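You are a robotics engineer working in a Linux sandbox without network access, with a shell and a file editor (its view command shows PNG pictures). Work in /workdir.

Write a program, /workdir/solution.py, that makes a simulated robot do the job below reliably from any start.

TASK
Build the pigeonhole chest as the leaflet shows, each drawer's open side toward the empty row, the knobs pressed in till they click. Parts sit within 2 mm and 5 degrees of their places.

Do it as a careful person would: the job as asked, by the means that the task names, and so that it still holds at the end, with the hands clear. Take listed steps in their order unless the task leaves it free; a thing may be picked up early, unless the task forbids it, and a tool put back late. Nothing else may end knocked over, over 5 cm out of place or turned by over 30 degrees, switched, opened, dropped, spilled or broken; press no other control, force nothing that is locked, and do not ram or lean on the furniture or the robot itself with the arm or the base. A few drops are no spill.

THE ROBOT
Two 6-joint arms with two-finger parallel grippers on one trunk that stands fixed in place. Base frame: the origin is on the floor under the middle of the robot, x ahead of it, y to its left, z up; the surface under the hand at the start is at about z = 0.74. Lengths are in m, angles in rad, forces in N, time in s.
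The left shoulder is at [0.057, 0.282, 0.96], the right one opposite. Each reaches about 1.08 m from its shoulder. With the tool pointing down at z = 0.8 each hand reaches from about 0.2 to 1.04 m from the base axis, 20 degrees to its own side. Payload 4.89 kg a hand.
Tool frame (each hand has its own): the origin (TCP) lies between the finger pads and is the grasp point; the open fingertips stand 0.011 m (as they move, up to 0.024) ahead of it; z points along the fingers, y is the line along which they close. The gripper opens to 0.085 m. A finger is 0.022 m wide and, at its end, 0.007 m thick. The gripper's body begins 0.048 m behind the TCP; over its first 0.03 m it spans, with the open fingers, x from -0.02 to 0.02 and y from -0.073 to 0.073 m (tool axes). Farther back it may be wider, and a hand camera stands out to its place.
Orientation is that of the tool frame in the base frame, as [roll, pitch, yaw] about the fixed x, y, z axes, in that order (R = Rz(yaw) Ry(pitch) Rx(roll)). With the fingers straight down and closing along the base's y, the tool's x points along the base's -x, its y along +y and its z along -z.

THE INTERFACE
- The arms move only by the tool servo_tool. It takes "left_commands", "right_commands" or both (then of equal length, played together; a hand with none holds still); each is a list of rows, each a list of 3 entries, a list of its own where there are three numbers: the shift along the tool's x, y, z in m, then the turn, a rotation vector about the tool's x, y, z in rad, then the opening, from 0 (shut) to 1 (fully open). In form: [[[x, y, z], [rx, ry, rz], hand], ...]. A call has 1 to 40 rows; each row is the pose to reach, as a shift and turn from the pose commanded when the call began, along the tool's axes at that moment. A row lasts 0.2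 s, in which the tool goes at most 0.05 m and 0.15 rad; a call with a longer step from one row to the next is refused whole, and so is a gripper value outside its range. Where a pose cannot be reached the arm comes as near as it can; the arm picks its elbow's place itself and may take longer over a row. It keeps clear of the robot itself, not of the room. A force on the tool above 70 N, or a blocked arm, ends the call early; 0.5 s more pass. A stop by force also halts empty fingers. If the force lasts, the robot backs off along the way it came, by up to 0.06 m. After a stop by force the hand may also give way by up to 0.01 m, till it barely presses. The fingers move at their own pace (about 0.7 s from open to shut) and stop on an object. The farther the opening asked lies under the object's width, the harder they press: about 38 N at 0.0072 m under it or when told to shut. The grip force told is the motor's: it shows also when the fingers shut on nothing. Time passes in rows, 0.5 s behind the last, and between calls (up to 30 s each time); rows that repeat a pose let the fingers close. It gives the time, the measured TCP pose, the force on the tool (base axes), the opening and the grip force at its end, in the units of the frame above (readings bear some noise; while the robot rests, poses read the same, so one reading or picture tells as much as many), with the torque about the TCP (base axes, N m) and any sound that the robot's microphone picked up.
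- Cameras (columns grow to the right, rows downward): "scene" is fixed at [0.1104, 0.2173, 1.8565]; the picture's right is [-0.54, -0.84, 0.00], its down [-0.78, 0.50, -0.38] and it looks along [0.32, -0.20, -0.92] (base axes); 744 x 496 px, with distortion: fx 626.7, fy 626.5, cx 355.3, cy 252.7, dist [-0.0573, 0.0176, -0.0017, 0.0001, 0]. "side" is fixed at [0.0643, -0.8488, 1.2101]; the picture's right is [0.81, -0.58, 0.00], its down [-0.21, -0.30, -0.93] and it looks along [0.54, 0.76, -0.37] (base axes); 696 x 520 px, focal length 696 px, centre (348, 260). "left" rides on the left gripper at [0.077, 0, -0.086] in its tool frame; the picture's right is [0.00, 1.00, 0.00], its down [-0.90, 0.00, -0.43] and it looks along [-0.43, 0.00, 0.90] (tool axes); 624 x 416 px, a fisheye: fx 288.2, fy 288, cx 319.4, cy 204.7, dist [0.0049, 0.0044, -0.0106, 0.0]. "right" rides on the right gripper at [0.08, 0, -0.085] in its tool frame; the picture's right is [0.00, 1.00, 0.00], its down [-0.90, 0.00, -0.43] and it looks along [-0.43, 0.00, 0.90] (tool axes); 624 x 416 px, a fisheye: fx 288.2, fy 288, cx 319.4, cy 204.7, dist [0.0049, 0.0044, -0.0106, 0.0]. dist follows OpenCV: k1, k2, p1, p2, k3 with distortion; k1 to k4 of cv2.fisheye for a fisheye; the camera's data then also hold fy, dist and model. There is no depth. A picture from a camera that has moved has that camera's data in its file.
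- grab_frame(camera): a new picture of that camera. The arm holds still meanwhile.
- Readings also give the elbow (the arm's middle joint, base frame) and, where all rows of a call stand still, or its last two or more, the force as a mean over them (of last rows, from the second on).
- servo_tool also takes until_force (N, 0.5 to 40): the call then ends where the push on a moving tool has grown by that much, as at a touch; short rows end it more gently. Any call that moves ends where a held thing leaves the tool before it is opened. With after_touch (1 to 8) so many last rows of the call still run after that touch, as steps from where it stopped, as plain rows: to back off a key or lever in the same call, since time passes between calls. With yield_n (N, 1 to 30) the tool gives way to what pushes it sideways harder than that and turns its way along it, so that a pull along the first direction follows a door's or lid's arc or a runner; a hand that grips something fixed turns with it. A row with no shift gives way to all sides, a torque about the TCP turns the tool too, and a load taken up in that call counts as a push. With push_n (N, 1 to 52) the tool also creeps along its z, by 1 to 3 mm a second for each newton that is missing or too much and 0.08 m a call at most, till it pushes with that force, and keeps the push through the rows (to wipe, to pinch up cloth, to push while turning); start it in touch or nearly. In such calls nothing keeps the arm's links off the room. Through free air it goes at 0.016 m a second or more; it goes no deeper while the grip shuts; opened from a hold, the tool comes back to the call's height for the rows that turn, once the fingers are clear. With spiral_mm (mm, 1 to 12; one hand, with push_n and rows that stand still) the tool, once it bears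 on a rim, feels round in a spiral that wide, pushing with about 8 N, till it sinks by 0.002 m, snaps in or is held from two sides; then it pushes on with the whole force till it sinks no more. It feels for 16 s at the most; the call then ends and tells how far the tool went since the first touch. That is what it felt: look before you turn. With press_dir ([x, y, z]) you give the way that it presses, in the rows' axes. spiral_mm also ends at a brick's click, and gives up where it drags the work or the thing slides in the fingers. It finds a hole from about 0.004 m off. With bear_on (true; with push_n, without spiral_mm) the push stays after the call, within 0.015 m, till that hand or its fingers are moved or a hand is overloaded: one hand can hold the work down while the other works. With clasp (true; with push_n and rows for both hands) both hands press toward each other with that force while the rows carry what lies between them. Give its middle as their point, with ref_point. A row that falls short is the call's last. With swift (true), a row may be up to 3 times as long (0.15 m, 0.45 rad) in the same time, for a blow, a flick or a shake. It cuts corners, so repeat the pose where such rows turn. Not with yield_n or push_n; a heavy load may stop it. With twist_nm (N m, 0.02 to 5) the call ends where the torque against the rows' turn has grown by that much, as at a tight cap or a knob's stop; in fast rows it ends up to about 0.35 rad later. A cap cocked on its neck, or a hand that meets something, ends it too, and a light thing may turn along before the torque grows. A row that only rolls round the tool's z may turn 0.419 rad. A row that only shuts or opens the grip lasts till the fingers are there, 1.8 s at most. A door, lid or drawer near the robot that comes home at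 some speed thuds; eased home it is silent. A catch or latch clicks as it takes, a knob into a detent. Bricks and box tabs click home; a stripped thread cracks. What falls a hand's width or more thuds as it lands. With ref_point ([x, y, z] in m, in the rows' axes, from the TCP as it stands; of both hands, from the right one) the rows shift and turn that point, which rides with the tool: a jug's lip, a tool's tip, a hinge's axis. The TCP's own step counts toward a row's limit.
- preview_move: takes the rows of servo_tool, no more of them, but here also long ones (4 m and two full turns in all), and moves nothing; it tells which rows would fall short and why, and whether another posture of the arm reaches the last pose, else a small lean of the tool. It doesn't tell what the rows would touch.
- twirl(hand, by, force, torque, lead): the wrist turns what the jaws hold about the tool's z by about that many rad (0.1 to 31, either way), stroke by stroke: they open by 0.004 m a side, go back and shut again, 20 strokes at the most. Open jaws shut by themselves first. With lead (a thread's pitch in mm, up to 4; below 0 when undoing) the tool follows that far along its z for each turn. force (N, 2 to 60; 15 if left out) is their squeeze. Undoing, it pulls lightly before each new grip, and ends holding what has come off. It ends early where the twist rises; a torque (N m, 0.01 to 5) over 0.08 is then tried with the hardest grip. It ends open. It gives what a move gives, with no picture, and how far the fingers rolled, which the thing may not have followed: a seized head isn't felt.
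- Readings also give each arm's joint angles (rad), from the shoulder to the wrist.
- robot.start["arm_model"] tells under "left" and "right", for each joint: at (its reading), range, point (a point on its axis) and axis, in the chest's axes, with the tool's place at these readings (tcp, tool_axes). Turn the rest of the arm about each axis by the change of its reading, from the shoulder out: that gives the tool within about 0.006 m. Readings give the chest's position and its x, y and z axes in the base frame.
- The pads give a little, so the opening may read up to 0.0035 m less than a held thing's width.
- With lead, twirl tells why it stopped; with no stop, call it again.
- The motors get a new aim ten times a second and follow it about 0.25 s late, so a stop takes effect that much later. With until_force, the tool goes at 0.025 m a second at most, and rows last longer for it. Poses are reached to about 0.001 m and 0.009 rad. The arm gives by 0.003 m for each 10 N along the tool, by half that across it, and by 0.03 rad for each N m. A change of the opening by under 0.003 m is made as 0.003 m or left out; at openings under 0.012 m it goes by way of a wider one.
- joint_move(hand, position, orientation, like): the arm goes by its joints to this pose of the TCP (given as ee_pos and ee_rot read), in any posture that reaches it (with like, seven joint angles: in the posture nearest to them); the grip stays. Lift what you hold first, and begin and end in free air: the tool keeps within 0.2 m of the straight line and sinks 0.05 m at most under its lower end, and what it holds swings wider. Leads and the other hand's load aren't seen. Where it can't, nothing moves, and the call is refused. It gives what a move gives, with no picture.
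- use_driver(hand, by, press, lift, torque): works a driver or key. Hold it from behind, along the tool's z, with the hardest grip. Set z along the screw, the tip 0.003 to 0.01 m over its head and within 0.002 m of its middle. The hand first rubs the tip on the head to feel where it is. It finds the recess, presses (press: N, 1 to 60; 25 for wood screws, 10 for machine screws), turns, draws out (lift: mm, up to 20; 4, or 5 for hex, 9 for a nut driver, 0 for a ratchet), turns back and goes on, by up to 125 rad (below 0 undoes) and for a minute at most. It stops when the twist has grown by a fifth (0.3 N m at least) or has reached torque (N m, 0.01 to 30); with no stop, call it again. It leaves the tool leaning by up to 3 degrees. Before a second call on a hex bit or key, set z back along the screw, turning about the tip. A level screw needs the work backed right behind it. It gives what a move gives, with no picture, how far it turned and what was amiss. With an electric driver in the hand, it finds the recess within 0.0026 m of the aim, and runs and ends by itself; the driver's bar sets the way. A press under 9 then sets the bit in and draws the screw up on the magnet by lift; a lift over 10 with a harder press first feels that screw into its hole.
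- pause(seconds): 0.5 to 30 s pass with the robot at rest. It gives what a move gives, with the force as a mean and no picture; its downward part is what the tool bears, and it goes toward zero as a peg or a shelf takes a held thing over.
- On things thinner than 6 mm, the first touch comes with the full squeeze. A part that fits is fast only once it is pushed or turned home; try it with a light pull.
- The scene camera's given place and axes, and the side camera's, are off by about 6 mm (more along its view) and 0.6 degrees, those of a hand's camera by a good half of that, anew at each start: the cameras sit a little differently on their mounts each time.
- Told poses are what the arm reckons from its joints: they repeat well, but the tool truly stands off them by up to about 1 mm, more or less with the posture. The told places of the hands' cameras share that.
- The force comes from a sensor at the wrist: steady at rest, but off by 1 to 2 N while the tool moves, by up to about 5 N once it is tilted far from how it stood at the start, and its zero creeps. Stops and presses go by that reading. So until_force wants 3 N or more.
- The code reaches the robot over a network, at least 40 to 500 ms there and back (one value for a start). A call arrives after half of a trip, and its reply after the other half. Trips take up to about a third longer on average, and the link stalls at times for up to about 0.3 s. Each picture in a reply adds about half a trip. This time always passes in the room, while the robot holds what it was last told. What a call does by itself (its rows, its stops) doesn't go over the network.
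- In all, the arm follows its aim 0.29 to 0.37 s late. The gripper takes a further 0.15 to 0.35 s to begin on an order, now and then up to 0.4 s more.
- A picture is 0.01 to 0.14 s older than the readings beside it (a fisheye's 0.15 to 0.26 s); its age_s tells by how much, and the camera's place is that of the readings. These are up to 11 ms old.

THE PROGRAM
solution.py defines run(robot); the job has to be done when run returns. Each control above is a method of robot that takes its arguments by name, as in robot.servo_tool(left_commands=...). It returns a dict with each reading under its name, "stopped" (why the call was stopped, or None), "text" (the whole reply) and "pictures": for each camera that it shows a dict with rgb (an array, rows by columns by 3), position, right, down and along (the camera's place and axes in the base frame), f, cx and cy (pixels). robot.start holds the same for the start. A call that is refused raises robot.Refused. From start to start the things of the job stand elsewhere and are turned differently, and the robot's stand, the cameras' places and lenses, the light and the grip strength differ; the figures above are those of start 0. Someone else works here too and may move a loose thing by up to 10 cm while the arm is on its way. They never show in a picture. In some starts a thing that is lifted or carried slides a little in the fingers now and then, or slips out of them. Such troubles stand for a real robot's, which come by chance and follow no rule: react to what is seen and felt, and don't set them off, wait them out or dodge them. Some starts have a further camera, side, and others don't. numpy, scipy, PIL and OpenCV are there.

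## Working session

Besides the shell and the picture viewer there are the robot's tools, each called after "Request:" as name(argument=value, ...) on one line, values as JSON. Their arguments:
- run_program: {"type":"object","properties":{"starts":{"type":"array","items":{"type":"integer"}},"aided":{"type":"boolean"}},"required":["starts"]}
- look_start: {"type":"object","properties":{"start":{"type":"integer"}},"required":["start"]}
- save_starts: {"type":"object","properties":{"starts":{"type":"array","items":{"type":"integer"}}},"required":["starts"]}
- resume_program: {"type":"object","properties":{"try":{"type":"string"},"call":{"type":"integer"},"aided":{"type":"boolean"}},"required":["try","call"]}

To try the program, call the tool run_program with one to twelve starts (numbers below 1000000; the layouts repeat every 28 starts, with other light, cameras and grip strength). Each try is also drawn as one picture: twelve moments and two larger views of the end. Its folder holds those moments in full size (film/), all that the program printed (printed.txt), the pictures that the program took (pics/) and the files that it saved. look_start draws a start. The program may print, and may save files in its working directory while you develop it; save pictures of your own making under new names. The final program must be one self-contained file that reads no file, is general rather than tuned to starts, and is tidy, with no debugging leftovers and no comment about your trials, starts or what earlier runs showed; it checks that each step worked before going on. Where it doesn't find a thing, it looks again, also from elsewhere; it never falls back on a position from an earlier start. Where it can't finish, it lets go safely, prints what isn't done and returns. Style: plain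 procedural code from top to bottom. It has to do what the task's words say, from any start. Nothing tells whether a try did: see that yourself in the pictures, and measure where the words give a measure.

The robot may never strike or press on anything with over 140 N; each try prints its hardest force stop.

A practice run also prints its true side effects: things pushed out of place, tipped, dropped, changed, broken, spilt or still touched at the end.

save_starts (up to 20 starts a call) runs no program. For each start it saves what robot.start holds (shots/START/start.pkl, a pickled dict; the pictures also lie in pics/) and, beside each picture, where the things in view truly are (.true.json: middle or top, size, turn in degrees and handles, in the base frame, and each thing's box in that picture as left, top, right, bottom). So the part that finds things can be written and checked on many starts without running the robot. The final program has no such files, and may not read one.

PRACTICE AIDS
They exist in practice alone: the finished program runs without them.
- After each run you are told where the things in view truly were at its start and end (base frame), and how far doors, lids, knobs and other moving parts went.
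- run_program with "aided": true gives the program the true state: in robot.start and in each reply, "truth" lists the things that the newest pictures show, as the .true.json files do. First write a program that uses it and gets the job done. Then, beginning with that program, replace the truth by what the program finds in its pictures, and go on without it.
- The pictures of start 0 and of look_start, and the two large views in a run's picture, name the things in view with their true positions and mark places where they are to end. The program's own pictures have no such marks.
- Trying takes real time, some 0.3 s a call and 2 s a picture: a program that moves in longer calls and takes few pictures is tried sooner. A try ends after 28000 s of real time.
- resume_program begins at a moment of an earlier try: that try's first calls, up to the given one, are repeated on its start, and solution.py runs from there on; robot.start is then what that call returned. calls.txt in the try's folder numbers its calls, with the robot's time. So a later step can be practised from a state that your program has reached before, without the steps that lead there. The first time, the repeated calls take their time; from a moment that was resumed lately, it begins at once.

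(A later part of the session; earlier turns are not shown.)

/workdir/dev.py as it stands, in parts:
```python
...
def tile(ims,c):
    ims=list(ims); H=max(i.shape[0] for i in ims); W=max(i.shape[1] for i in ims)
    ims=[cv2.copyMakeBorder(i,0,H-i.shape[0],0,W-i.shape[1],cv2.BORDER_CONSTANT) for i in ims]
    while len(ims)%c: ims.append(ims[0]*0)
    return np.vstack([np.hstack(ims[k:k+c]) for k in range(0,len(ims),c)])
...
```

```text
truly, at the end (base frame, m): pigeonhole case middle [0.67, -0.059, 0.782], turned -90.0 degrees; slotted shelf middle [0.61, 0.22, 0.781], turned -90.0 degrees; slotted shelf middle [0.65, 0.22, 0.781], turned -90.0 degrees; slotted upright middle [0.69, 0.22, 0.781], turned -90.0 degrees; slotted upright middle [0.73, 0.22, 0.781], turned -90.0 degrees; small drawer middle [0.543, -0.239, 0.775], turned 117.0 degrees; small drawer middle [0.582, -0.442, 0.775], turned -140.0 degrees; small drawer middle [0.689, -0.475, 0.775], turned -90.0 degrees; small drawer middle [0.711, -0.216, 0.775], turned -73.0 degrees; small drawer middle [0.731, -0.352, 0.775], turned 87.0 degrees; small drawer middle [0.481, -0.515, 0.775], turned 11.0 degrees; edge strip middle [0.542, 0.009, 0.745], turned 92.0 degrees; edge strip middle [0.47, -0.288, 0.745], turned 93.0 degrees; maple knob middle [0.428, 0.219, 0.749], turned 124.0 degrees; maple knob middle [0.444, 0.278, 0.75], turned 166.0 degrees; maple knob middle [0.77, 0.195, 0.75], turned -161.0 degrees
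left None [ 0.0005  0.0001  0.0004 -0.0006  0.002  -0.0002] [ 0.492  0.759  0.     0.803  1.562  1.571 -0.002] -0.0003636013860357501 0.06474709819740565
left None [-0.      0.0005  0.0002  0.0036 -0.003  -0.0011] [0.442 0.724 0.    1.093 1.813 1.569 1.449] 1.4491368868258299 0.11811980448901904
left None [-0.     -0.0001  0.0004 -0.0023  0.002   0.0016] [ 0.475  1.049  0.     0.478  1.129  1.576 -0.016] -0.014667092070531407 0.02333307613299629
left None [ 0.0002 -0.0005  0.0002 -0.0016  0.      0.0038] [ 0.541  0.759  0.     1.033  1.791  1.571 -1.449] -1.4474668590761253 0.10620893278722754
left None 0.28534819911991705
left None 0.04054399480435911
right None [-0.001   0.0004 -0.0004 -0.0046 -0.002   0.003 ] [ 0.346  0.564  0.     1.129  1.689  1.576 -0.003] 0.0019440267142671885 0.12643766273054047
right None [-0.0001 -0.     -0.0001  0.0016  0.     -0.002 ] [ 0.398  0.593  0.     1.318  1.908  1.571 -1.445] 1.4448206809229918 0.17036632236976534
right None [-0.0002  0.0004 -0.0004 -0.0031  0.004   0.0037] [ 0.34   1.058  0.     0.463  1.126  1.576 -0.007] 0.008154833888175173 0.021630805871406866
right None [ 0.0005  0.      0.0001  0.0036 -0.      0.0028] [0.29  0.559 0.    1.375 1.937 1.571 1.442] -1.4423686653582348 0.1850434029250636
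right None 0.2726086189643302
right None 0.2919835288506828
right None 0.030304910979917832
right None 0.04522188303065078

start 49: the program ran to its end; ended at 64 s after 35 calls; force stops 0; side effects: none; picture: runs/008_start49/film.png
truly, at the start (base frame, m): pigeonhole case middle [0.759, 0.035, 0.782], turned -82.0 degrees; slotted shelf middle [0.71, 0.27, 0.781], turned -90.0 degrees; slotted shelf middle [0.75, 0.27, 0.781], turned -90.0 degrees; slotted upright middle [0.79, 0.27, 0.781], turned -90.0 degrees; slotted upright middle [0.83, 0.27, 0.781], turned -90.0 degrees; small drawer middle [0.954, -0.439, 0.775], turned 63.0 degrees; small drawer middle [0.792, -0.505, 0.775], turned 110.0 degrees; small drawer middle [0.597, -0.203, 0.775], turned 128.0 degrees; small drawer middle [0.724, -0.257, 0.775], turned 154.0 degrees; small drawer middle [0.868, -0.268, 0.775], turned 23.0 degrees; small drawer middle [0.781, -0.158, 0.775], turned -74.0 degrees; edge strip middle [0.563, -0.035, 0.745], turned 81.0 degrees; edge strip middle [0.628, -0.363, 0.745], turned -108.0 degrees; maple knob middle [0.674, 0.194, 0.75], turned -167.0 degrees; maple knob middle [0.539, 0.116, 0.75], turned 47.0 degrees; maple knob middle [0.6, 0.42, 0.75], turned -45.0 degrees
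truly, at the end (base frame, m): pigeonhole case middle [0.759, 0.035, 0.782], turned -82.0 degrees; slotted shelf middle [0.71, 0.27, 0.781], turned -90.0 degrees; slotted shelf middle [0.75, 0.27, 0.781], turned -90.0 degrees; slotted upright middle [0.79, 0.27, 0.781], turned -90.0 degrees; slotted upright middle [0.83, 0.27, 0.781], turned -90.0 degrees; small drawer middle [0.954, -0.439, 0.775], turned 63.0 degrees; small drawer middle [0.792, -0.505, 0.775], turned 110.0 degrees; small drawer middle [0.597, -0.203, 0.775], turned 128.0 degrees; small drawer middle [0.724, -0.257, 0.775], turned 154.0 degrees; small drawer middle [0.868, -0.268, 0.775], turned 23.0 degrees; small drawer middle [0.781, -0.158, 0.775], turned -74.0 degrees; edge strip middle [0.563, -0.035, 0.745], turned 81.0 degrees; edge strip middle [0.628, -0.363, 0.745], turned -108.0 degrees; maple knob middle [0.674, 0.194, 0.75], turned -167.0 degrees; maple knob middle [0.539, 0.116, 0.75], turned 47.0 degrees; maple knob middle [0.6, 0.42, 0.75], turned -45.0 degrees
left None [-0.0003  0.0001  0.0002  0.0016  0.     -0.0026] [ 0.335  0.836  0.     0.665  1.501  1.573 -0.003] -0.00195599942474578 0.044233835018317236
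left None [ 0.      0.0004  0.0003  0.0056  0.     -0.0034] [0.288 0.787 0.    0.981 1.765 1.571 1.447] 1.4491510363662456 0.09582191487184244
left None [-0.      0.0002  0.0005 -0.0038  0.002   0.0004] [ 0.314  1.063  0.     0.452  1.117  1.574 -0.019] -0.018449791073765986 0.02081271474090174
left None [-0.0002  0.0002  0.0005  0.0016  0.002   0.0014] [ 0.382  0.817  0.     0.93   1.749  1.569 -1.454] -1.4520002758930004 0.08640071828190932
left None 0.2864823888087056
left None 0.04102330328724957
right None [ 0.0002  0.0001 -0.0008 -0.0016 -0.     -0.0013] [ 0.412  0.906  0.     0.539  1.445  1.573 -0.003] 0.0021125581713143937 0.029228343048208205
right None [-0.0009  0.0001 -0.0005  0.0016 -0.005  -0.0043] [ 0.461  0.937  0.     0.709  1.644  1.574 -1.452] 1.4501261683053155 0.050779141697786634
right None [ 0.0003  0.0003 -0.0001 -0.0055 -0.001  -0.0003] [ 0.391  1.047  0.     0.483  1.129  1.587 -0.023] 0.026136729734012043 0.023648944716181508
right None [ 0.     -0.0003  0.0002 -0.0016  0.      0.0025] [0.37  0.895 0.    0.785 1.681 1.571 1.45 ] -1.4519963337917687 0.061992729625578
right None 0.2717000477894045
right None 0.2912720086928844
right None 0.029675439678835902
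right None 0.04463202871256078

start 50: the program ran to its end; ended at 66 s after 35 calls; force stops 0; side effects: none; picture: runs/008_start50/film.png
truly, at the start (base frame, m): pigeonhole case middle [0.575, 0.0, 0.782], turned -90.0 degrees; slotted shelf middle [0.56, 0.27, 0.781], turned -90.0 degrees; slotted shelf middle [0.6, 0.27, 0.781], turned -90.0 degrees; slotted upright middle [0.64, 0.27, 0.781], turned -90.0 degrees; slotted upright middle [0.68, 0.27, 0.781], turned -90.0 degrees; small drawer middle [0.538, -0.191, 0.775], turned -31.0 degrees; small drawer middle [0.804, -0.357, 0.775], turned 143.0 degrees; small drawer middle [0.629, -0.411, 0.775], turned 63.0 degrees; small drawer middle [0.626, -0.189, 0.775], turned -92.0 degrees; small drawer middle [0.696, -0.3, 0.775], turned 175.0 degrees; small drawer middle [0.594, -0.314, 0.775], turned -2.0 degrees; edge strip middle [0.429, -0.207, 0.745], turned 103.0 degrees; edge strip middle [0.539, -0.465, 0.745], turned 85.0 degrees; maple knob middle [0.844, 0.254, 0.75], turned 173.0 degrees; maple knob middle [0.466, 0.14, 0.75], turned -157.0 degrees; maple knob middle [0.38, 0.247, 0.75], turned -68.0 degrees
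truly, at the end (base frame, m): pigeonhole case middle [0.575, 0.0, 0.782], turned -90.0 degrees; slotted shelf middle [0.56, 0.27, 0.781], turned -90.0 degrees; slotted shelf middle [0.6, 0.27, 0.781], turned -90.0 degrees; slotted upright middle [0.64, 0.27, 0.781], turned -90.0 degrees; slotted upright middle [0.68, 0.27, 0.781], turned -90.0 degrees; small drawer middle [0.538, -0.191, 0.775], turned -31.0 degrees; small drawer middle [0.804, -0.357, 0.775], turned 143.0 degrees; small drawer middle [0.629, -0.411, 0.775], turned 63.0 degrees; small drawer middle [0.626, -0.189, 0.775], turned -92.0 degrees; small drawer middle [0.696, -0.3, 0.775], turned 175.0 degrees; small drawer middle [0.594, -0.314, 0.775], turned -2.0 degrees; edge strip middle [0.429, -0.207, 0.745], turned 103.0 degrees; edge strip middle [0.539, -0.465, 0.745], turned 85.0 degrees; maple knob middle [0.844, 0.254, 0.75], turned 173.0 degrees; maple knob middle [0.466, 0.14, 0.75], turned -157.0 degrees; maple knob middle [0.38, 0.247, 0.75], turned -68.0 degrees
left None [-0.     -0.0003  0.0001  0.0036 -0.002  -0.002 ] [ 0.482  0.452  0.     1.297  1.749  1.574 -0.003] -0.0010340841087206343 0.165289371670029
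left None [ 0.0005  0.0002 -0.0005  0.0016 -0.002   0.0002] [0.422 0.463 0.    1.525 1.984 1.569 1.44 ] 1.4412076853839313 0.22613196078359388
left None [-0.0001  0.0002  0.0004 -0.0002 -0.001  -0.0009] [ 0.482  0.955  0.     0.66   1.213  1.571 -0.002] -0.0005257933918283442 0.04356204796552687
left None [ 0.0003 -0.0003 -0.0001 -0.0016 -0.002  -0.0019] [ 0.539  0.494  0.     1.475  1.967  1.573 -1.445] -1.443859937559833 0.21144528729470546
left None 0.2848238425476223
left None 0.039931899352398825
right None [-0.0004  0.0003 -0.0002  0.0016  0.     -0.0031] [0.48  0.452 0.    1.3   1.752 1.569 0.   ] -0.00204635844200185 0.16649221549773296
right None [-0.0007  0.0006 -0.0002  0.0016  0.     -0.0031] [ 0.538  0.494  0.     1.475  1.967  1.571 -1.442] 1.4411669573935857 0.21165658106482144
right None [ 0.0002  0.0005 -0.0003 -0.0072  0.001  -0.001 ] [0.482 0.955 0.    0.661 1.216 1.576 0.   ] 0.00035630894029337057 0.04410910946046276
right None [ 0.0003 -0.0005 -0.0001  0.0006  0.002  -0.0022] [0.424 0.461 0.    1.527 1.988 1.571 1.442] -1.4449464010043935 0.22626967616214633
right None 0.27124118205643566
right None 0.29235257782927715
right None 0.03021642554618731
right None 0.044858509429283155
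```

```bash
cd /workdir; ls runs; cat runs/*start49/printed.txt
```

```text
004_start4
005_start0
006_start0
007_start0
008_start28
008_start29
008_start30
008_start31
008_start32
008_start35
008_start37
008_start41
008_start46
008_start47
008_start49
008_start50
left None [-0.0003  0.0001  0.0002  0.0016  0.     -0.0026] [ 0.335  0.836  0.     0.665  1.501  1.573 -0.003] -0.00195599942474578 0.044233835018317236
left None [ 0.      0.0004  0.0003  0.0056  0.     -0.0034] [0.288 0.787 0.    0.981 1.765 1.571 1.447] 1.4491510363662456 0.09582191487184244
left None [-0.      0.0002  0.0005 -0.0038  0.002   0.0004] [ 0.314  1.063  0.     0.452  1.117  1.574 -0.019] -0.018449791073765986 0.02081271474090174
left None [-0.0002  0.0002  0.0005  0.0016  0.002   0.0014] [ 0.382  0.817  0.     0.93   1.749  1.569 -1.454] -1.4520002758930004 0.08640071828190932
left None 0.2864823888087056
left None 0.04102330328724957
right None [ 0.0002  0.0001 -0.0008 -0.0016 -0.     -0.0013] [ 0.412  0.906  0.     0.539  1.445  1.573 -0.003] 0.0021125581713143937 0.029228343048208205
right None [-0.0009  0.0001 -0.0005  0.0016 -0.005  -0.0043] [ 0.461  0.937  0.     0.709  1.644  1.574 -1.452] 1.4501261683053155 0.050779141697786634
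right None [ 0.0003  0.0003 -0.0001 -0.0055 -0.001  -0.0003] [ 0.391  1.047  0.     0.483  1.129  1.587 -0.023] 0.026136729734012043 0.023648944716181508
right None [ 0.     -0.0003  0.0002 -0.0016  0.      0.0025] [0.37  0.895 0.    0.785 1.681 1.571 1.45 ] -1.4519963337917687 0.061992729625578
right None 0.2717000477894045
right None 0.2912720086928844
right None 0.029675439678835902
right None 0.04463202871256078
```

```bash
cd /workdir; ls; cat src/a_head.py src/b_move.py
```

```text
ba.py
ba2.py
ba3.py
cal.pkl
crop.py
dev.py
exp1.py
pics
runs
shots
solution.py
src
start0
v
"""Builds the pigeonhole chest: shelves, uprights, edge strips, drawers, knobs."""
import cv2
import numpy as np
from scipy.ndimage import gaussian_filter1d
from scipy.optimize import least_squares
from scipy.spatial.transform import Rotation

TABLE = 0.74
UP = np.array([0.0, 0.0, 1.0])
HANDS = ("left", "right")
SHOULDER = {"left": np.array([0.06, 0.42, 0.96]), "right": np.array([0.06, -0.42, 0.96])}
FULL_OPENING = 0.085

state = {}


# ---------------------------------------------------------------- poses (4 x 4 matrices)

def turn(vector):
    return Rotation.from_rotvec(vector).as_matrix()


def pose(place=(0, 0, 0), vector=(0, 0, 0)):
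    T = np.eye(4)
    T[:3, :3], T[:3, 3] = turn(vector), place
    return T


def flat(x, y, z, yaw=0.0):
    return pose((x, y, z), (0, 0, yaw))


def inv(T):
    return np.linalg.inv(T)


def carry(T, points):
    return np.asarray(points, float) @ T[:3, :3].T + T[:3, 3]


def twist(T):
    """The six numbers that pose() makes T of."""
    return np.r_[T[:3, 3], Rotation.from_matrix(T[:3, :3]).as_rotvec()]


def yaw_of(T):
    return np.arctan2(T[1, 0], T[0, 0])


def wrap(angle):
    return (angle + np.pi) % (2 * np.pi) - np.pi


def gap(A, B):
    """The level distance between two poses."""
    return np.linalg.norm(A[:2, 3] - B[:2, 3])


def raised(T, dz):
    return pose((0, 0, dz)) @ T


def tool(place, yaw, lean=0.0):
    """A hand pointing down, its camera looking toward yaw; a lean above 0 swings the fingers that way."""
    return pose(place, (0, 0, yaw)) @ pose(vector=(0, np.pi - lean, 0))


def tool_yaw(T):
    return np.arctan2(-T[0, 1], T[1, 1])


# ---------------------------------------------------------------- moving

def take_readings(reply):
    state["read"] = reply
    return reply


def reading(hand, name):
    return np.array(state["read"][hand + "_" + name], float)


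def measured(hand):
    T = pose(reading(hand, "ee_pos"))
    T[:3, :3] = Rotation.from_euler("xyz", reading(hand, "ee_rot")).as_matrix()
    return T


def heading(hand, place):
    """The direction of the arm's plane when the wrist stands over a place."""
    dx, dy = place[:2] - SHOULDER[hand][:2]
    side = np.arcsin(min(0.133 / np.hypot(dx, dy), 1.0))
    return np.arctan2(dy, dx) + (side if hand == "left" else -side)


def wrist_of(T):
    return T[:3, 3] - 0.242 * T[:3, 2]


def wrist_turn(hand, T):
    """About how far the last joint stands from the middle of its range."""
    return wrap(tool_yaw(T) - heading(hand, wrist_of(T)))


def first_wrist_joint(hand, T):
    a = heading(hand, wrist_of(T))
    across = np.array([-np.sin(a), np.cos(a), 0.0])
    axis = np.cross(T[:3, 2], across)
    return wrist_of(T) - 0.1 * axis / np.linalg.norm(axis) + across * (0.133 if hand == "left" else -0.133)


def slack(hand, T):
    """How much reach the arm has left at a pose, in m."""
    return 0.817 - np.linalg.norm(first_wrist_joint(hand, T) - SHOULDER[hand])


def reachable(hand, T):
    return slack(hand, T) > 0.012 and abs(wrist_turn(hand, T)) < 2.85


def within_reach(hand, T):
    """The pose, drawn toward the shoulder as far as it has to be."""
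    inward = np.r_[SHOULDER[hand][:2] - T[:2, 3], 0.0]
    for _ in range(60):
        if slack(hand, T) > 0.02:
            break
        T = pose(0.01 * inward / np.linalg.norm(inward)) @ T
    return T


def leaned_to_reach(hand, T):
    """The pose, leaned outward about the grasp point as far as it has to be."""
    a = heading(hand, T[:3, 3])
    for _ in range(30):
        if slack(hand, T) > 0.011:
            break
        T = T.copy()
        T[:3, :3] = turn(0.02 * np.array([np.sin(a), -np.cos(a), 0.0])) @ T[:3, :3]
    return T


def line(hand, A, B, step=0.04):
    """Poses from A to B, turning the way round that the last joint allows."""
    yaws = [heading(hand, wrist_of(T)) + wrist_turn(hand, T) for T in (A, B)]
    if gap(A, B) < 0.02 and abs(wrap(yaws[1] - yaws[0])) < 0.3:
        yaws[1] = yaws[0] + wrap(yaws[1] - yaws[0])
    rest = [turn((0, 0, -yaw)) @ T[:3, :3] for yaw, T in zip(yaws, (A, B))]
    swing = Rotation.from_matrix(rest[0].T @ rest[1]).as_rotvec()
    angle = np.hypot(yaws[1] - yaws[0], np.linalg.norm(swing))
    count = int(max(np.linalg.norm(B[:3, 3] - A[:3, 3]) / step, angle / min(0.11, 10 * step))) + 1
    poses = []
    for t in np.arange(1, count + 1) / count:
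        T = pose(A[:3, 3] + t * (B[:3, 3] - A[:3, 3]), (0, 0, yaws[0] + t * (yaws[1] - yaws[0])))
        T[:3, :3] = T[:3, :3] @ rest[0] @ turn(t * swing)
        poses.append(T)
    return poses


def play(hand, poses, **options):
    """Sends poses as rows. Returns why the arm stopped early, or None."""
    for first in range(0, len(poses), 40):
        back = inv(state["aim"][hand])
        part = poses[first:first + 40]
        rows = [twist(back @ T) for T in part]
        rows = [[row[:3].tolist(), row[3:].tolist(), state["grip"][hand] / FULL_OPENING] for row in rows]
        reply = take_readings(state["robot"].servo_tool(**{hand + "_commands": rows}, **options))
        now = measured(hand)
        off = np.abs(twist(inv(now) @ part[-1]))
        free = np.linalg.norm(reading(hand, "wrist_force")) < 2.0
        drifted = free and (off[:3].max() > 0.0015 or off[3:].max() > 0.012)
        state["aim"][hand] = now if reply["stopped"] or drifted or "push_n" in options else part[-1]
        if reply["stopped"]:
            return reply["stopped"]
    return None


def move(hand, *goals, step=0.04, rest=0, **options):
    """Straight lines through the goals, then so many rows at rest."""
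    poses, last = [], state["aim"][hand]
    for goal in goals:
        goal = leaned_to_reach(hand, goal)
        poses += line(hand, last, goal, step)
        last = goal
    return play(hand, poses + [last] * rest, **options)


def set_grip(hand, width):
    """Asks for an opening, waits for the fingers and returns the opening they have."""
    state["grip"][hand] = float(np.clip(width, 0.0, FULL_OPENING))
    play(hand, [state["aim"][hand]] * 3)
    return float(reading(hand, "grip_width"))


def fingertip(width):
    """How far the fingertips stand ahead of the grasp point at an opening."""
    return np.sqrt(0.0572 ** 2 - (width / 2 - 0.0062) ** 2) - 0.0328
```

```bash
cd /workdir; cat exp1.py; cat dev.py
```

```text
import pickle
def run(robot):
    state.update(robot=robot, read=robot.start)
    state["aim"] = {h: measured(h) for h in HANDS}
    state["grip"] = {h: FULL_OPENING for h in HANDS}
    shots=[]; truth={}
    def snap(h,name):
        r=robot.grab_frame(camera=h)
        shots.append((name,h,r['pictures'][h],measured(h),r['truth']))
    def over(h,c,height,yaw,lean):
        T=tool((0,0,0),yaw,lean)
        d=T[:3,:3]@np.array([-np.sin(0.19),0,np.cos(0.19)])
        cam=np.array(c)-d*height/-d[2]
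        T[:3,3]=cam-T[:3,:3]@np.array([0.078,0,-0.086])
        return within_reach(h,T)
    case=[t for t in robot.start['truth'] if 'case' in t['name']][0]['centre']
    c=np.array([case[0],case[1],0.816])
    park={'left':tool((0.42,0.45,1.05),0),'right':tool((0.42,-0.45,1.05),0)}
    move('right',park['right'])
    for h in HANDS:
        s=1 if h=='left' else -1
        move(h,over(h,(0.63,0.02*s,0.74),0.5,0,-0.2),rest=2); snap(h,'first')
        a=heading(h,c)
        for dy,lean,ht in [(0,0,.3),(1.5,0,.21),(0,-.4,.22),(-1.5,0,.21)]:
            st=move(h,over(h,c,ht,a+dy,lean),rest=2); snap(h,'cal'); print(h,st,np.round(twist(inv(measured(h))@state['aim'][h]),4),reading(h,'joint angles'),wrist_turn(h,measured(h)),slack(h,measured(h)))
        for x in (0.48,0.76):
            for y in ((0.32,) if h=='left' else (-0.25,-0.48)):
                st=move(h,over(h,(x,y,0.74),0.38,0,-0.2),rest=2); snap(h,'survey'); print(h,st,slack(h,measured(h)))
        move(h,park[h])
    pickle.dump((shots,{k:v for k,v in robot.start.items() if k!='pictures'},{h:{k:v for k,v in robot.start['pictures'][h].items() if k!='rgb'} for h in HANDS}),open('shots.pkl','wb'))
import pickle,cv2,numpy as np
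from scipy.spatial.transform import Rotation as Rot
from scipy.optimize import least_squares
from scipy.ndimage import map_coordinates
def rv(w): return Rot.from_rotvec(w).as_matrix()
def mkview(p):
    R=np.array([p['right'],p['down'],p['along']],float).T
    U,_,V=np.linalg.svd(R)
    v=dict(p); v['R0']=U@V; v['p0']=np.array(p['position'],float); v['R']=v['R0']; v['p']=v['p0']
    return v
def mount(v,m):
    v['p']=v['p0']+v['R0']@m[:3]; v['R']=v['R0']@rv(m[3:6]); return v
def project(v,P):
    Q=(np.asarray(P)-v['p'])@v['R']
    r=np.hypot(Q[...,0],Q[...,1])+1e-12; t=np.arctan2(r,Q[...,2]); k=v['dist']; t2=t*t
    s=t*(1+t2*(k[0]+t2*(k[1]+t2*(k[2]+t2*k[3]))))/r
    return np.stack([v['cx']+v['f']*Q[...,0]*s,v['cy']+v['fy']*Q[...,1]*s],-1)
def rays(v,uv):
    uv=np.asarray(uv,float); x=(uv[...,0]-v['cx'])/v['f']; y=(uv[...,1]-v['cy'])/v['fy']; td=np.hypot(x,y)+1e-12; t=td.copy(); k=v['dist']
    for _ in range(8):
        t2=t*t; t=td/(1+t2*(k[0]+t2*(k[1]+t2*(k[2]+t2*k[3]))))
    return np.stack([x/td*np.sin(t),y/td*np.sin(t),np.cos(t)],-1)@v['R'].T
def plane(v,o,a,b,la,lb,res):
    A,B=np.meshgrid(np.arange(-la,la+1e-9,res),np.arange(-lb,lb+1e-9,res))
    P=np.array(o)+A[...,None]*np.array(a)+B[...,None]*np.array(b)
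    uv=project(v,P).astype(np.float32)
    return cv2.remap(np.ascontiguousarray(v['rgb'][...,::-1]),uv[...,0],uv[...,1],cv2.INTER_CUBIC)
def grid(im,la,lb,res,step=0.005):
    im=im.copy()
    for k in range(-int(la/step),int(la/step)+1):
        x=int(round((k*step+la)/res)); cv2.line(im,(x,0),(x,8),(0,0,255),1)
        if k%2==0: cv2.putText(im,str(round(k*step*1000)),(x-8,20),0,0.35,(0,0,255))
    for k in range(-int(lb/step),int(lb/step)+1):
        y=int(round((k*step+lb)/res)); cv2.line(im,(0,y),(8,y),(0,0,255),1)
        if k%2==0: cv2.putText(im,str(round(k*step*1000)),(10,y+4),0,0.35,(0,0,255))
    return im
def tile(ims,c):
    ims=list(ims); H=max(i.shape[0] for i in ims); W=max(i.shape[1] for i in ims)
    ims=[cv2.copyMakeBorder(i,0,H-i.shape[0],0,W-i.shape[1],cv2.BORDER_CONSTANT) for i in ims]
    while len(ims)%c: ims.append(ims[0]*0)
    return np.vstack([np.hstack(ims[k:k+c]) for k in range(0,len(ims),c)])
def seg(a,b,n,m=0.0):
    a=np.array(a,float);b=np.array(b,float);t=((np.arange(n)+.5)/n*(1-2*m)+m)[:,None]
    d=(b-a)/np.linalg.norm(b-a)
    return np.hstack([a+t*(b-a),np.tile(d,(n,1))])
def ring(c,r,n=16):
    a=np.arange(n)*2*np.pi/n
    return np.stack([c[0]+r*np.cos(a),c[1]+r*np.sin(a),c[2]+0*a,-np.sin(a),np.cos(a),0*a],1)
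def rect(x,y,z,n=12,m=0.04):
    return np.vstack([seg([-x,-y,z],[x,-y,z],n,m),seg([x,-y,z],[x,y,z],n,m),seg([x,y,z],[-x,y,z],n,m),seg([-x,y,z],[-x,-y,z],n,m)])
def place(E,p,R): return np.hstack([E[:,:3]@R.T+p,E[:,3:6]@R.T])
def Rz(a): return rv([0,0,a])
def gmask(v):
    if 'gm' not in v:
        g=cv2.GaussianBlur(v['rgb'],(0,0),1).astype(int); m=((g.max(2)<95)&(g[...,0]-g[...,2]<14)&(g[...,1]-g[...,0]<8)).astype(np.uint8)
        m=cv2.morphologyEx(m,cv2.MORPH_OPEN,np.ones((5,5)))
        n,l=cv2.connectedComponents(m); m=np.isin(l,[k for k in np.unique(l[-3]) if k])
        v['gm']=cv2.dilate(m.astype(np.uint8),np.ones((21,21)))>0
    return v['gm']
def measure(v,E,reach,gam=1.0):
    uv=project(v,E[:,:3]); t=project(v,E[:,:3]+1e-4*E[:,3:6])-uv; t/=np.linalg.norm(t,axis=1)[:,None]; n=np.stack([-t[:,1],t[:,0]],1)
    s=np.arange(-reach-1,reach+1.01,0.25)
    Q=uv[:,None,None]+s[None,:,None,None]*n[:,None,None]+np.array([-1,0,1.])[None,None,:,None]*t[:,None,None]
    im=(v['rgb']/255.)**gam*255
    pr=np.stack([map_coordinates(im[...,c],[Q[...,1],Q[...,0]],order=1,mode='nearest') for c in range(3)],-1).mean(2)
    g=np.linalg.norm(pr[:,6:]-pr[:,:-6],axis=2); ss=s[3:-3]
    k=(g*np.exp(-.5*(ss/reach/1.2)**2)).argmax(1); i=np.arange(len(k))
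    ok=(k>0)&(k<len(ss)-1)&(g[i,k]>14)
    W=np.clip(g-0.6*g[i,k][:,None],0,None)*(np.abs(ss[None]-ss[k][:,None])<1.6)
    off=(W*ss).sum(1)/(W.sum(1)+1e-9)
    H,Wd=im.shape[:2]
    ok&=(uv[:,0]>4)&(uv[:,0]<Wd-5)&(uv[:,1]>4)&(uv[:,1]<H-5)
    ok&=~gmask(v)[np.clip(uv[:,1],0,H-1).astype(int),np.clip(uv[:,0],0,Wd-1).astype(int)]
    return uv+off[:,None]*n,n,ok
def bundle(views,model,x,free,reaches=(6,4,3,2,2),gam=1.0,prior=None):
    keys=list(free); x=dict(x)
    def un(z):
        y=dict(x); y.update({k:z[i]*1e-3 for i,k in enumerate(keys)}); return y
    def setm(y):
        for v in views: mount(v,np.array([y['m%d'%k] for k in range(6)]))
    for reach in reaches:
        setm(x); obs=[measure(v,model(x,v),reach,gam) for v in views]
        def res(z,split=False):
            y=un(z); setm(y)
            r=[(((project(v,model(y,v)[:,:3])-o[0])*o[1]).sum(1)-y.get('bias',0)*1e3)[o[2]] for v,o in zip(views,obs)]
            return r if split else np.concatenate(r)
        s=least_squares(res,[x[k]*1e3 for k in keys],loss='cauchy',f_scale=0.5); x=un(s.x)
    r=res(s.x,True); cov=np.linalg.pinv(s.jac.T@s.jac)*0.3**2
    print('med',[round(float(np.median(np.abs(a))),2) for a in r],[len(a) for a in r])
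    print(' '.join(f'{k}={x[k]*1e3:.2f}({np.sqrt(cov[i,i]):.2f})' for i,k in enumerate(keys)))
    return x,obs
def overlay(v,E,s=3,pad=25,col=(0,0,255),im=None):
    uv=project(v,E[:,:3]); im=cv2.resize(v['rgb'][...,::-1],None,fx=s,fy=s,interpolation=cv2.INTER_CUBIC)
    for u in uv: cv2.circle(im,(int(round(((u[0]+.5)*s-.5)*16)),int(round(((u[1]+.5)*s-.5)*16))),16,col,-1,cv2.LINE_AA,4)
    a=np.clip(uv.min(0)-pad,0,None).astype(int)*s; b=(uv.max(0)+pad).astype(int)*s
    return im[a[1]:b[1],a[0]:b[0]]
```

```bash
cd /workdir; cat > ld.py <<'E'
import pickle,cv2,numpy as np
def load(s,run='008'):
    return pickle.load(open(f'/workdir/runs/{run}_start{s}/shots.pkl','rb'))
STARTS=[28,29,30,31,32,35,37,41,46,47,49,50]
E
python -c "
from ld import *; from dev import tile
sh,st,pp=load(28)
print([(s[0],s[1]) for s in sh])
cv2.imwrite('v/a.png',tile([s[2]['rgb'][...,::-1] for s in sh[:9]],3))
cv2.imwrite('v/b.png',tile([s[2]['rgb'][...,::-1] for s in sh[9:]],3))
for t in st['truth']: print(t)
"
```

```text
[('first', 'left'), ('cal', 'left'), ('cal', 'left'), ('cal', 'left'), ('cal', 'left'), ('survey', 'left'), ('survey', 'left'), ('first', 'right'), ('cal', 'right'), ('cal', 'right'), ('cal', 'right'), ('cal', 'right'), ('survey', 'right'), ('survey', 'right'), ('survey', 'right'), ('survey', 'right')]
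{'name': 'pigeonhole case', 'centre': [0.596, 0.059, 0.782], 'size': [0.216, 0.198, 0.085], 'yaw': -89.0, 'tilt': 0, 'foot_top_z': [0.74, 0.825]}
{'name': 'slotted shelf', 'centre': [0.56, 0.32, 0.781], 'size': [0.188, 0.006, 0.07], 'yaw': -90.0, 'tilt': 0, 'foot_top_z': [0.746, 0.816]}
{'name': 'slotted shelf', 'centre': [0.6, 0.32, 0.781], 'size': [0.188, 0.006, 0.07], 'yaw': -90.0, 'tilt': 0, 'foot_top_z': [0.746, 0.816]}
{'name': 'slotted upright', 'centre': [0.64, 0.32, 0.781], 'size': [0.17, 0.006, 0.07], 'yaw': -90.0, 'tilt': 0, 'foot_top_z': [0.746, 0.816]}
{'name': 'slotted upright', 'centre': [0.68, 0.32, 0.781], 'size': [0.17, 0.006, 0.07], 'yaw': -90.0, 'tilt': 0, 'foot_top_z': [0.746, 0.816]}
{'name': 'small drawer', 'centre': [0.636, -0.28, 0.775], 'size': [0.055, 0.049, 0.07], 'yaw': -167.0, 'tilt': 0, 'foot_top_z': [0.74, 0.81]}
{'name': 'small drawer', 'centre': [0.547, -0.129, 0.775], 'size': [0.055, 0.049, 0.07], 'yaw': -122.0, 'tilt': 0, 'foot_top_z': [0.74, 0.81]}
{'name': 'small drawer', 'centre': [0.445, -0.123, 0.775], 'size': [0.055, 0.049, 0.07], 'yaw': -35.0, 'tilt': 0, 'foot_top_z': [0.74, 0.81]}
{'name': 'small drawer', 'centre': [0.673, -0.124, 0.775], 'size': [0.055, 0.049, 0.07], 'yaw': 108.0, 'tilt': 0, 'foot_top_z': [0.74, 0.81]}
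{'name': 'small drawer', 'centre': [0.537, -0.316, 0.775], 'size': [0.055, 0.049, 0.07], 'yaw': -178.0, 'tilt': 0, 'foot_top_z': [0.74, 0.81]}
{'name': 'small drawer', 'centre': [0.717, -0.413, 0.775], 'size': [0.055, 0.049, 0.07], 'yaw': 95.0, 'tilt': 0, 'foot_top_z': [0.74, 0.81]}
{'name': 'edge strip', 'centre': [0.45, 0.085, 0.745], 'size': [0.216, 0.018, 0.01], 'yaw': -96.0, 'tilt': 0, 'foot_top_z': [0.74, 0.75]}
{'name': 'edge strip', 'centre': [0.441, -0.3, 0.745], 'size': [0.216, 0.018, 0.01], 'yaw': -89.0, 'tilt': 0, 'foot_top_z': [0.74, 0.75]}
{'name': 'maple knob', 'centre': [0.384, 0.161, 0.75], 'size': [0.02, 0.02, 0.029], 'yaw': -52.0, 'tilt': 90, 'foot_top_z': [0.74, 0.76]}
{'name': 'maple knob', 'centre': [0.509, 0.426, 0.75], 'size': [0.02, 0.02, 0.029], 'yaw': -63.0, 'tilt': 90, 'foot_top_z': [0.74, 0.76]}
{'name': 'maple knob', 'centre': [0.396, 0.217, 0.75], 'size': [0.02, 0.02, 0.029], 'yaw': -83.0, 'tilt': 90, 'foot_top_z': [0.74, 0.76]}
```

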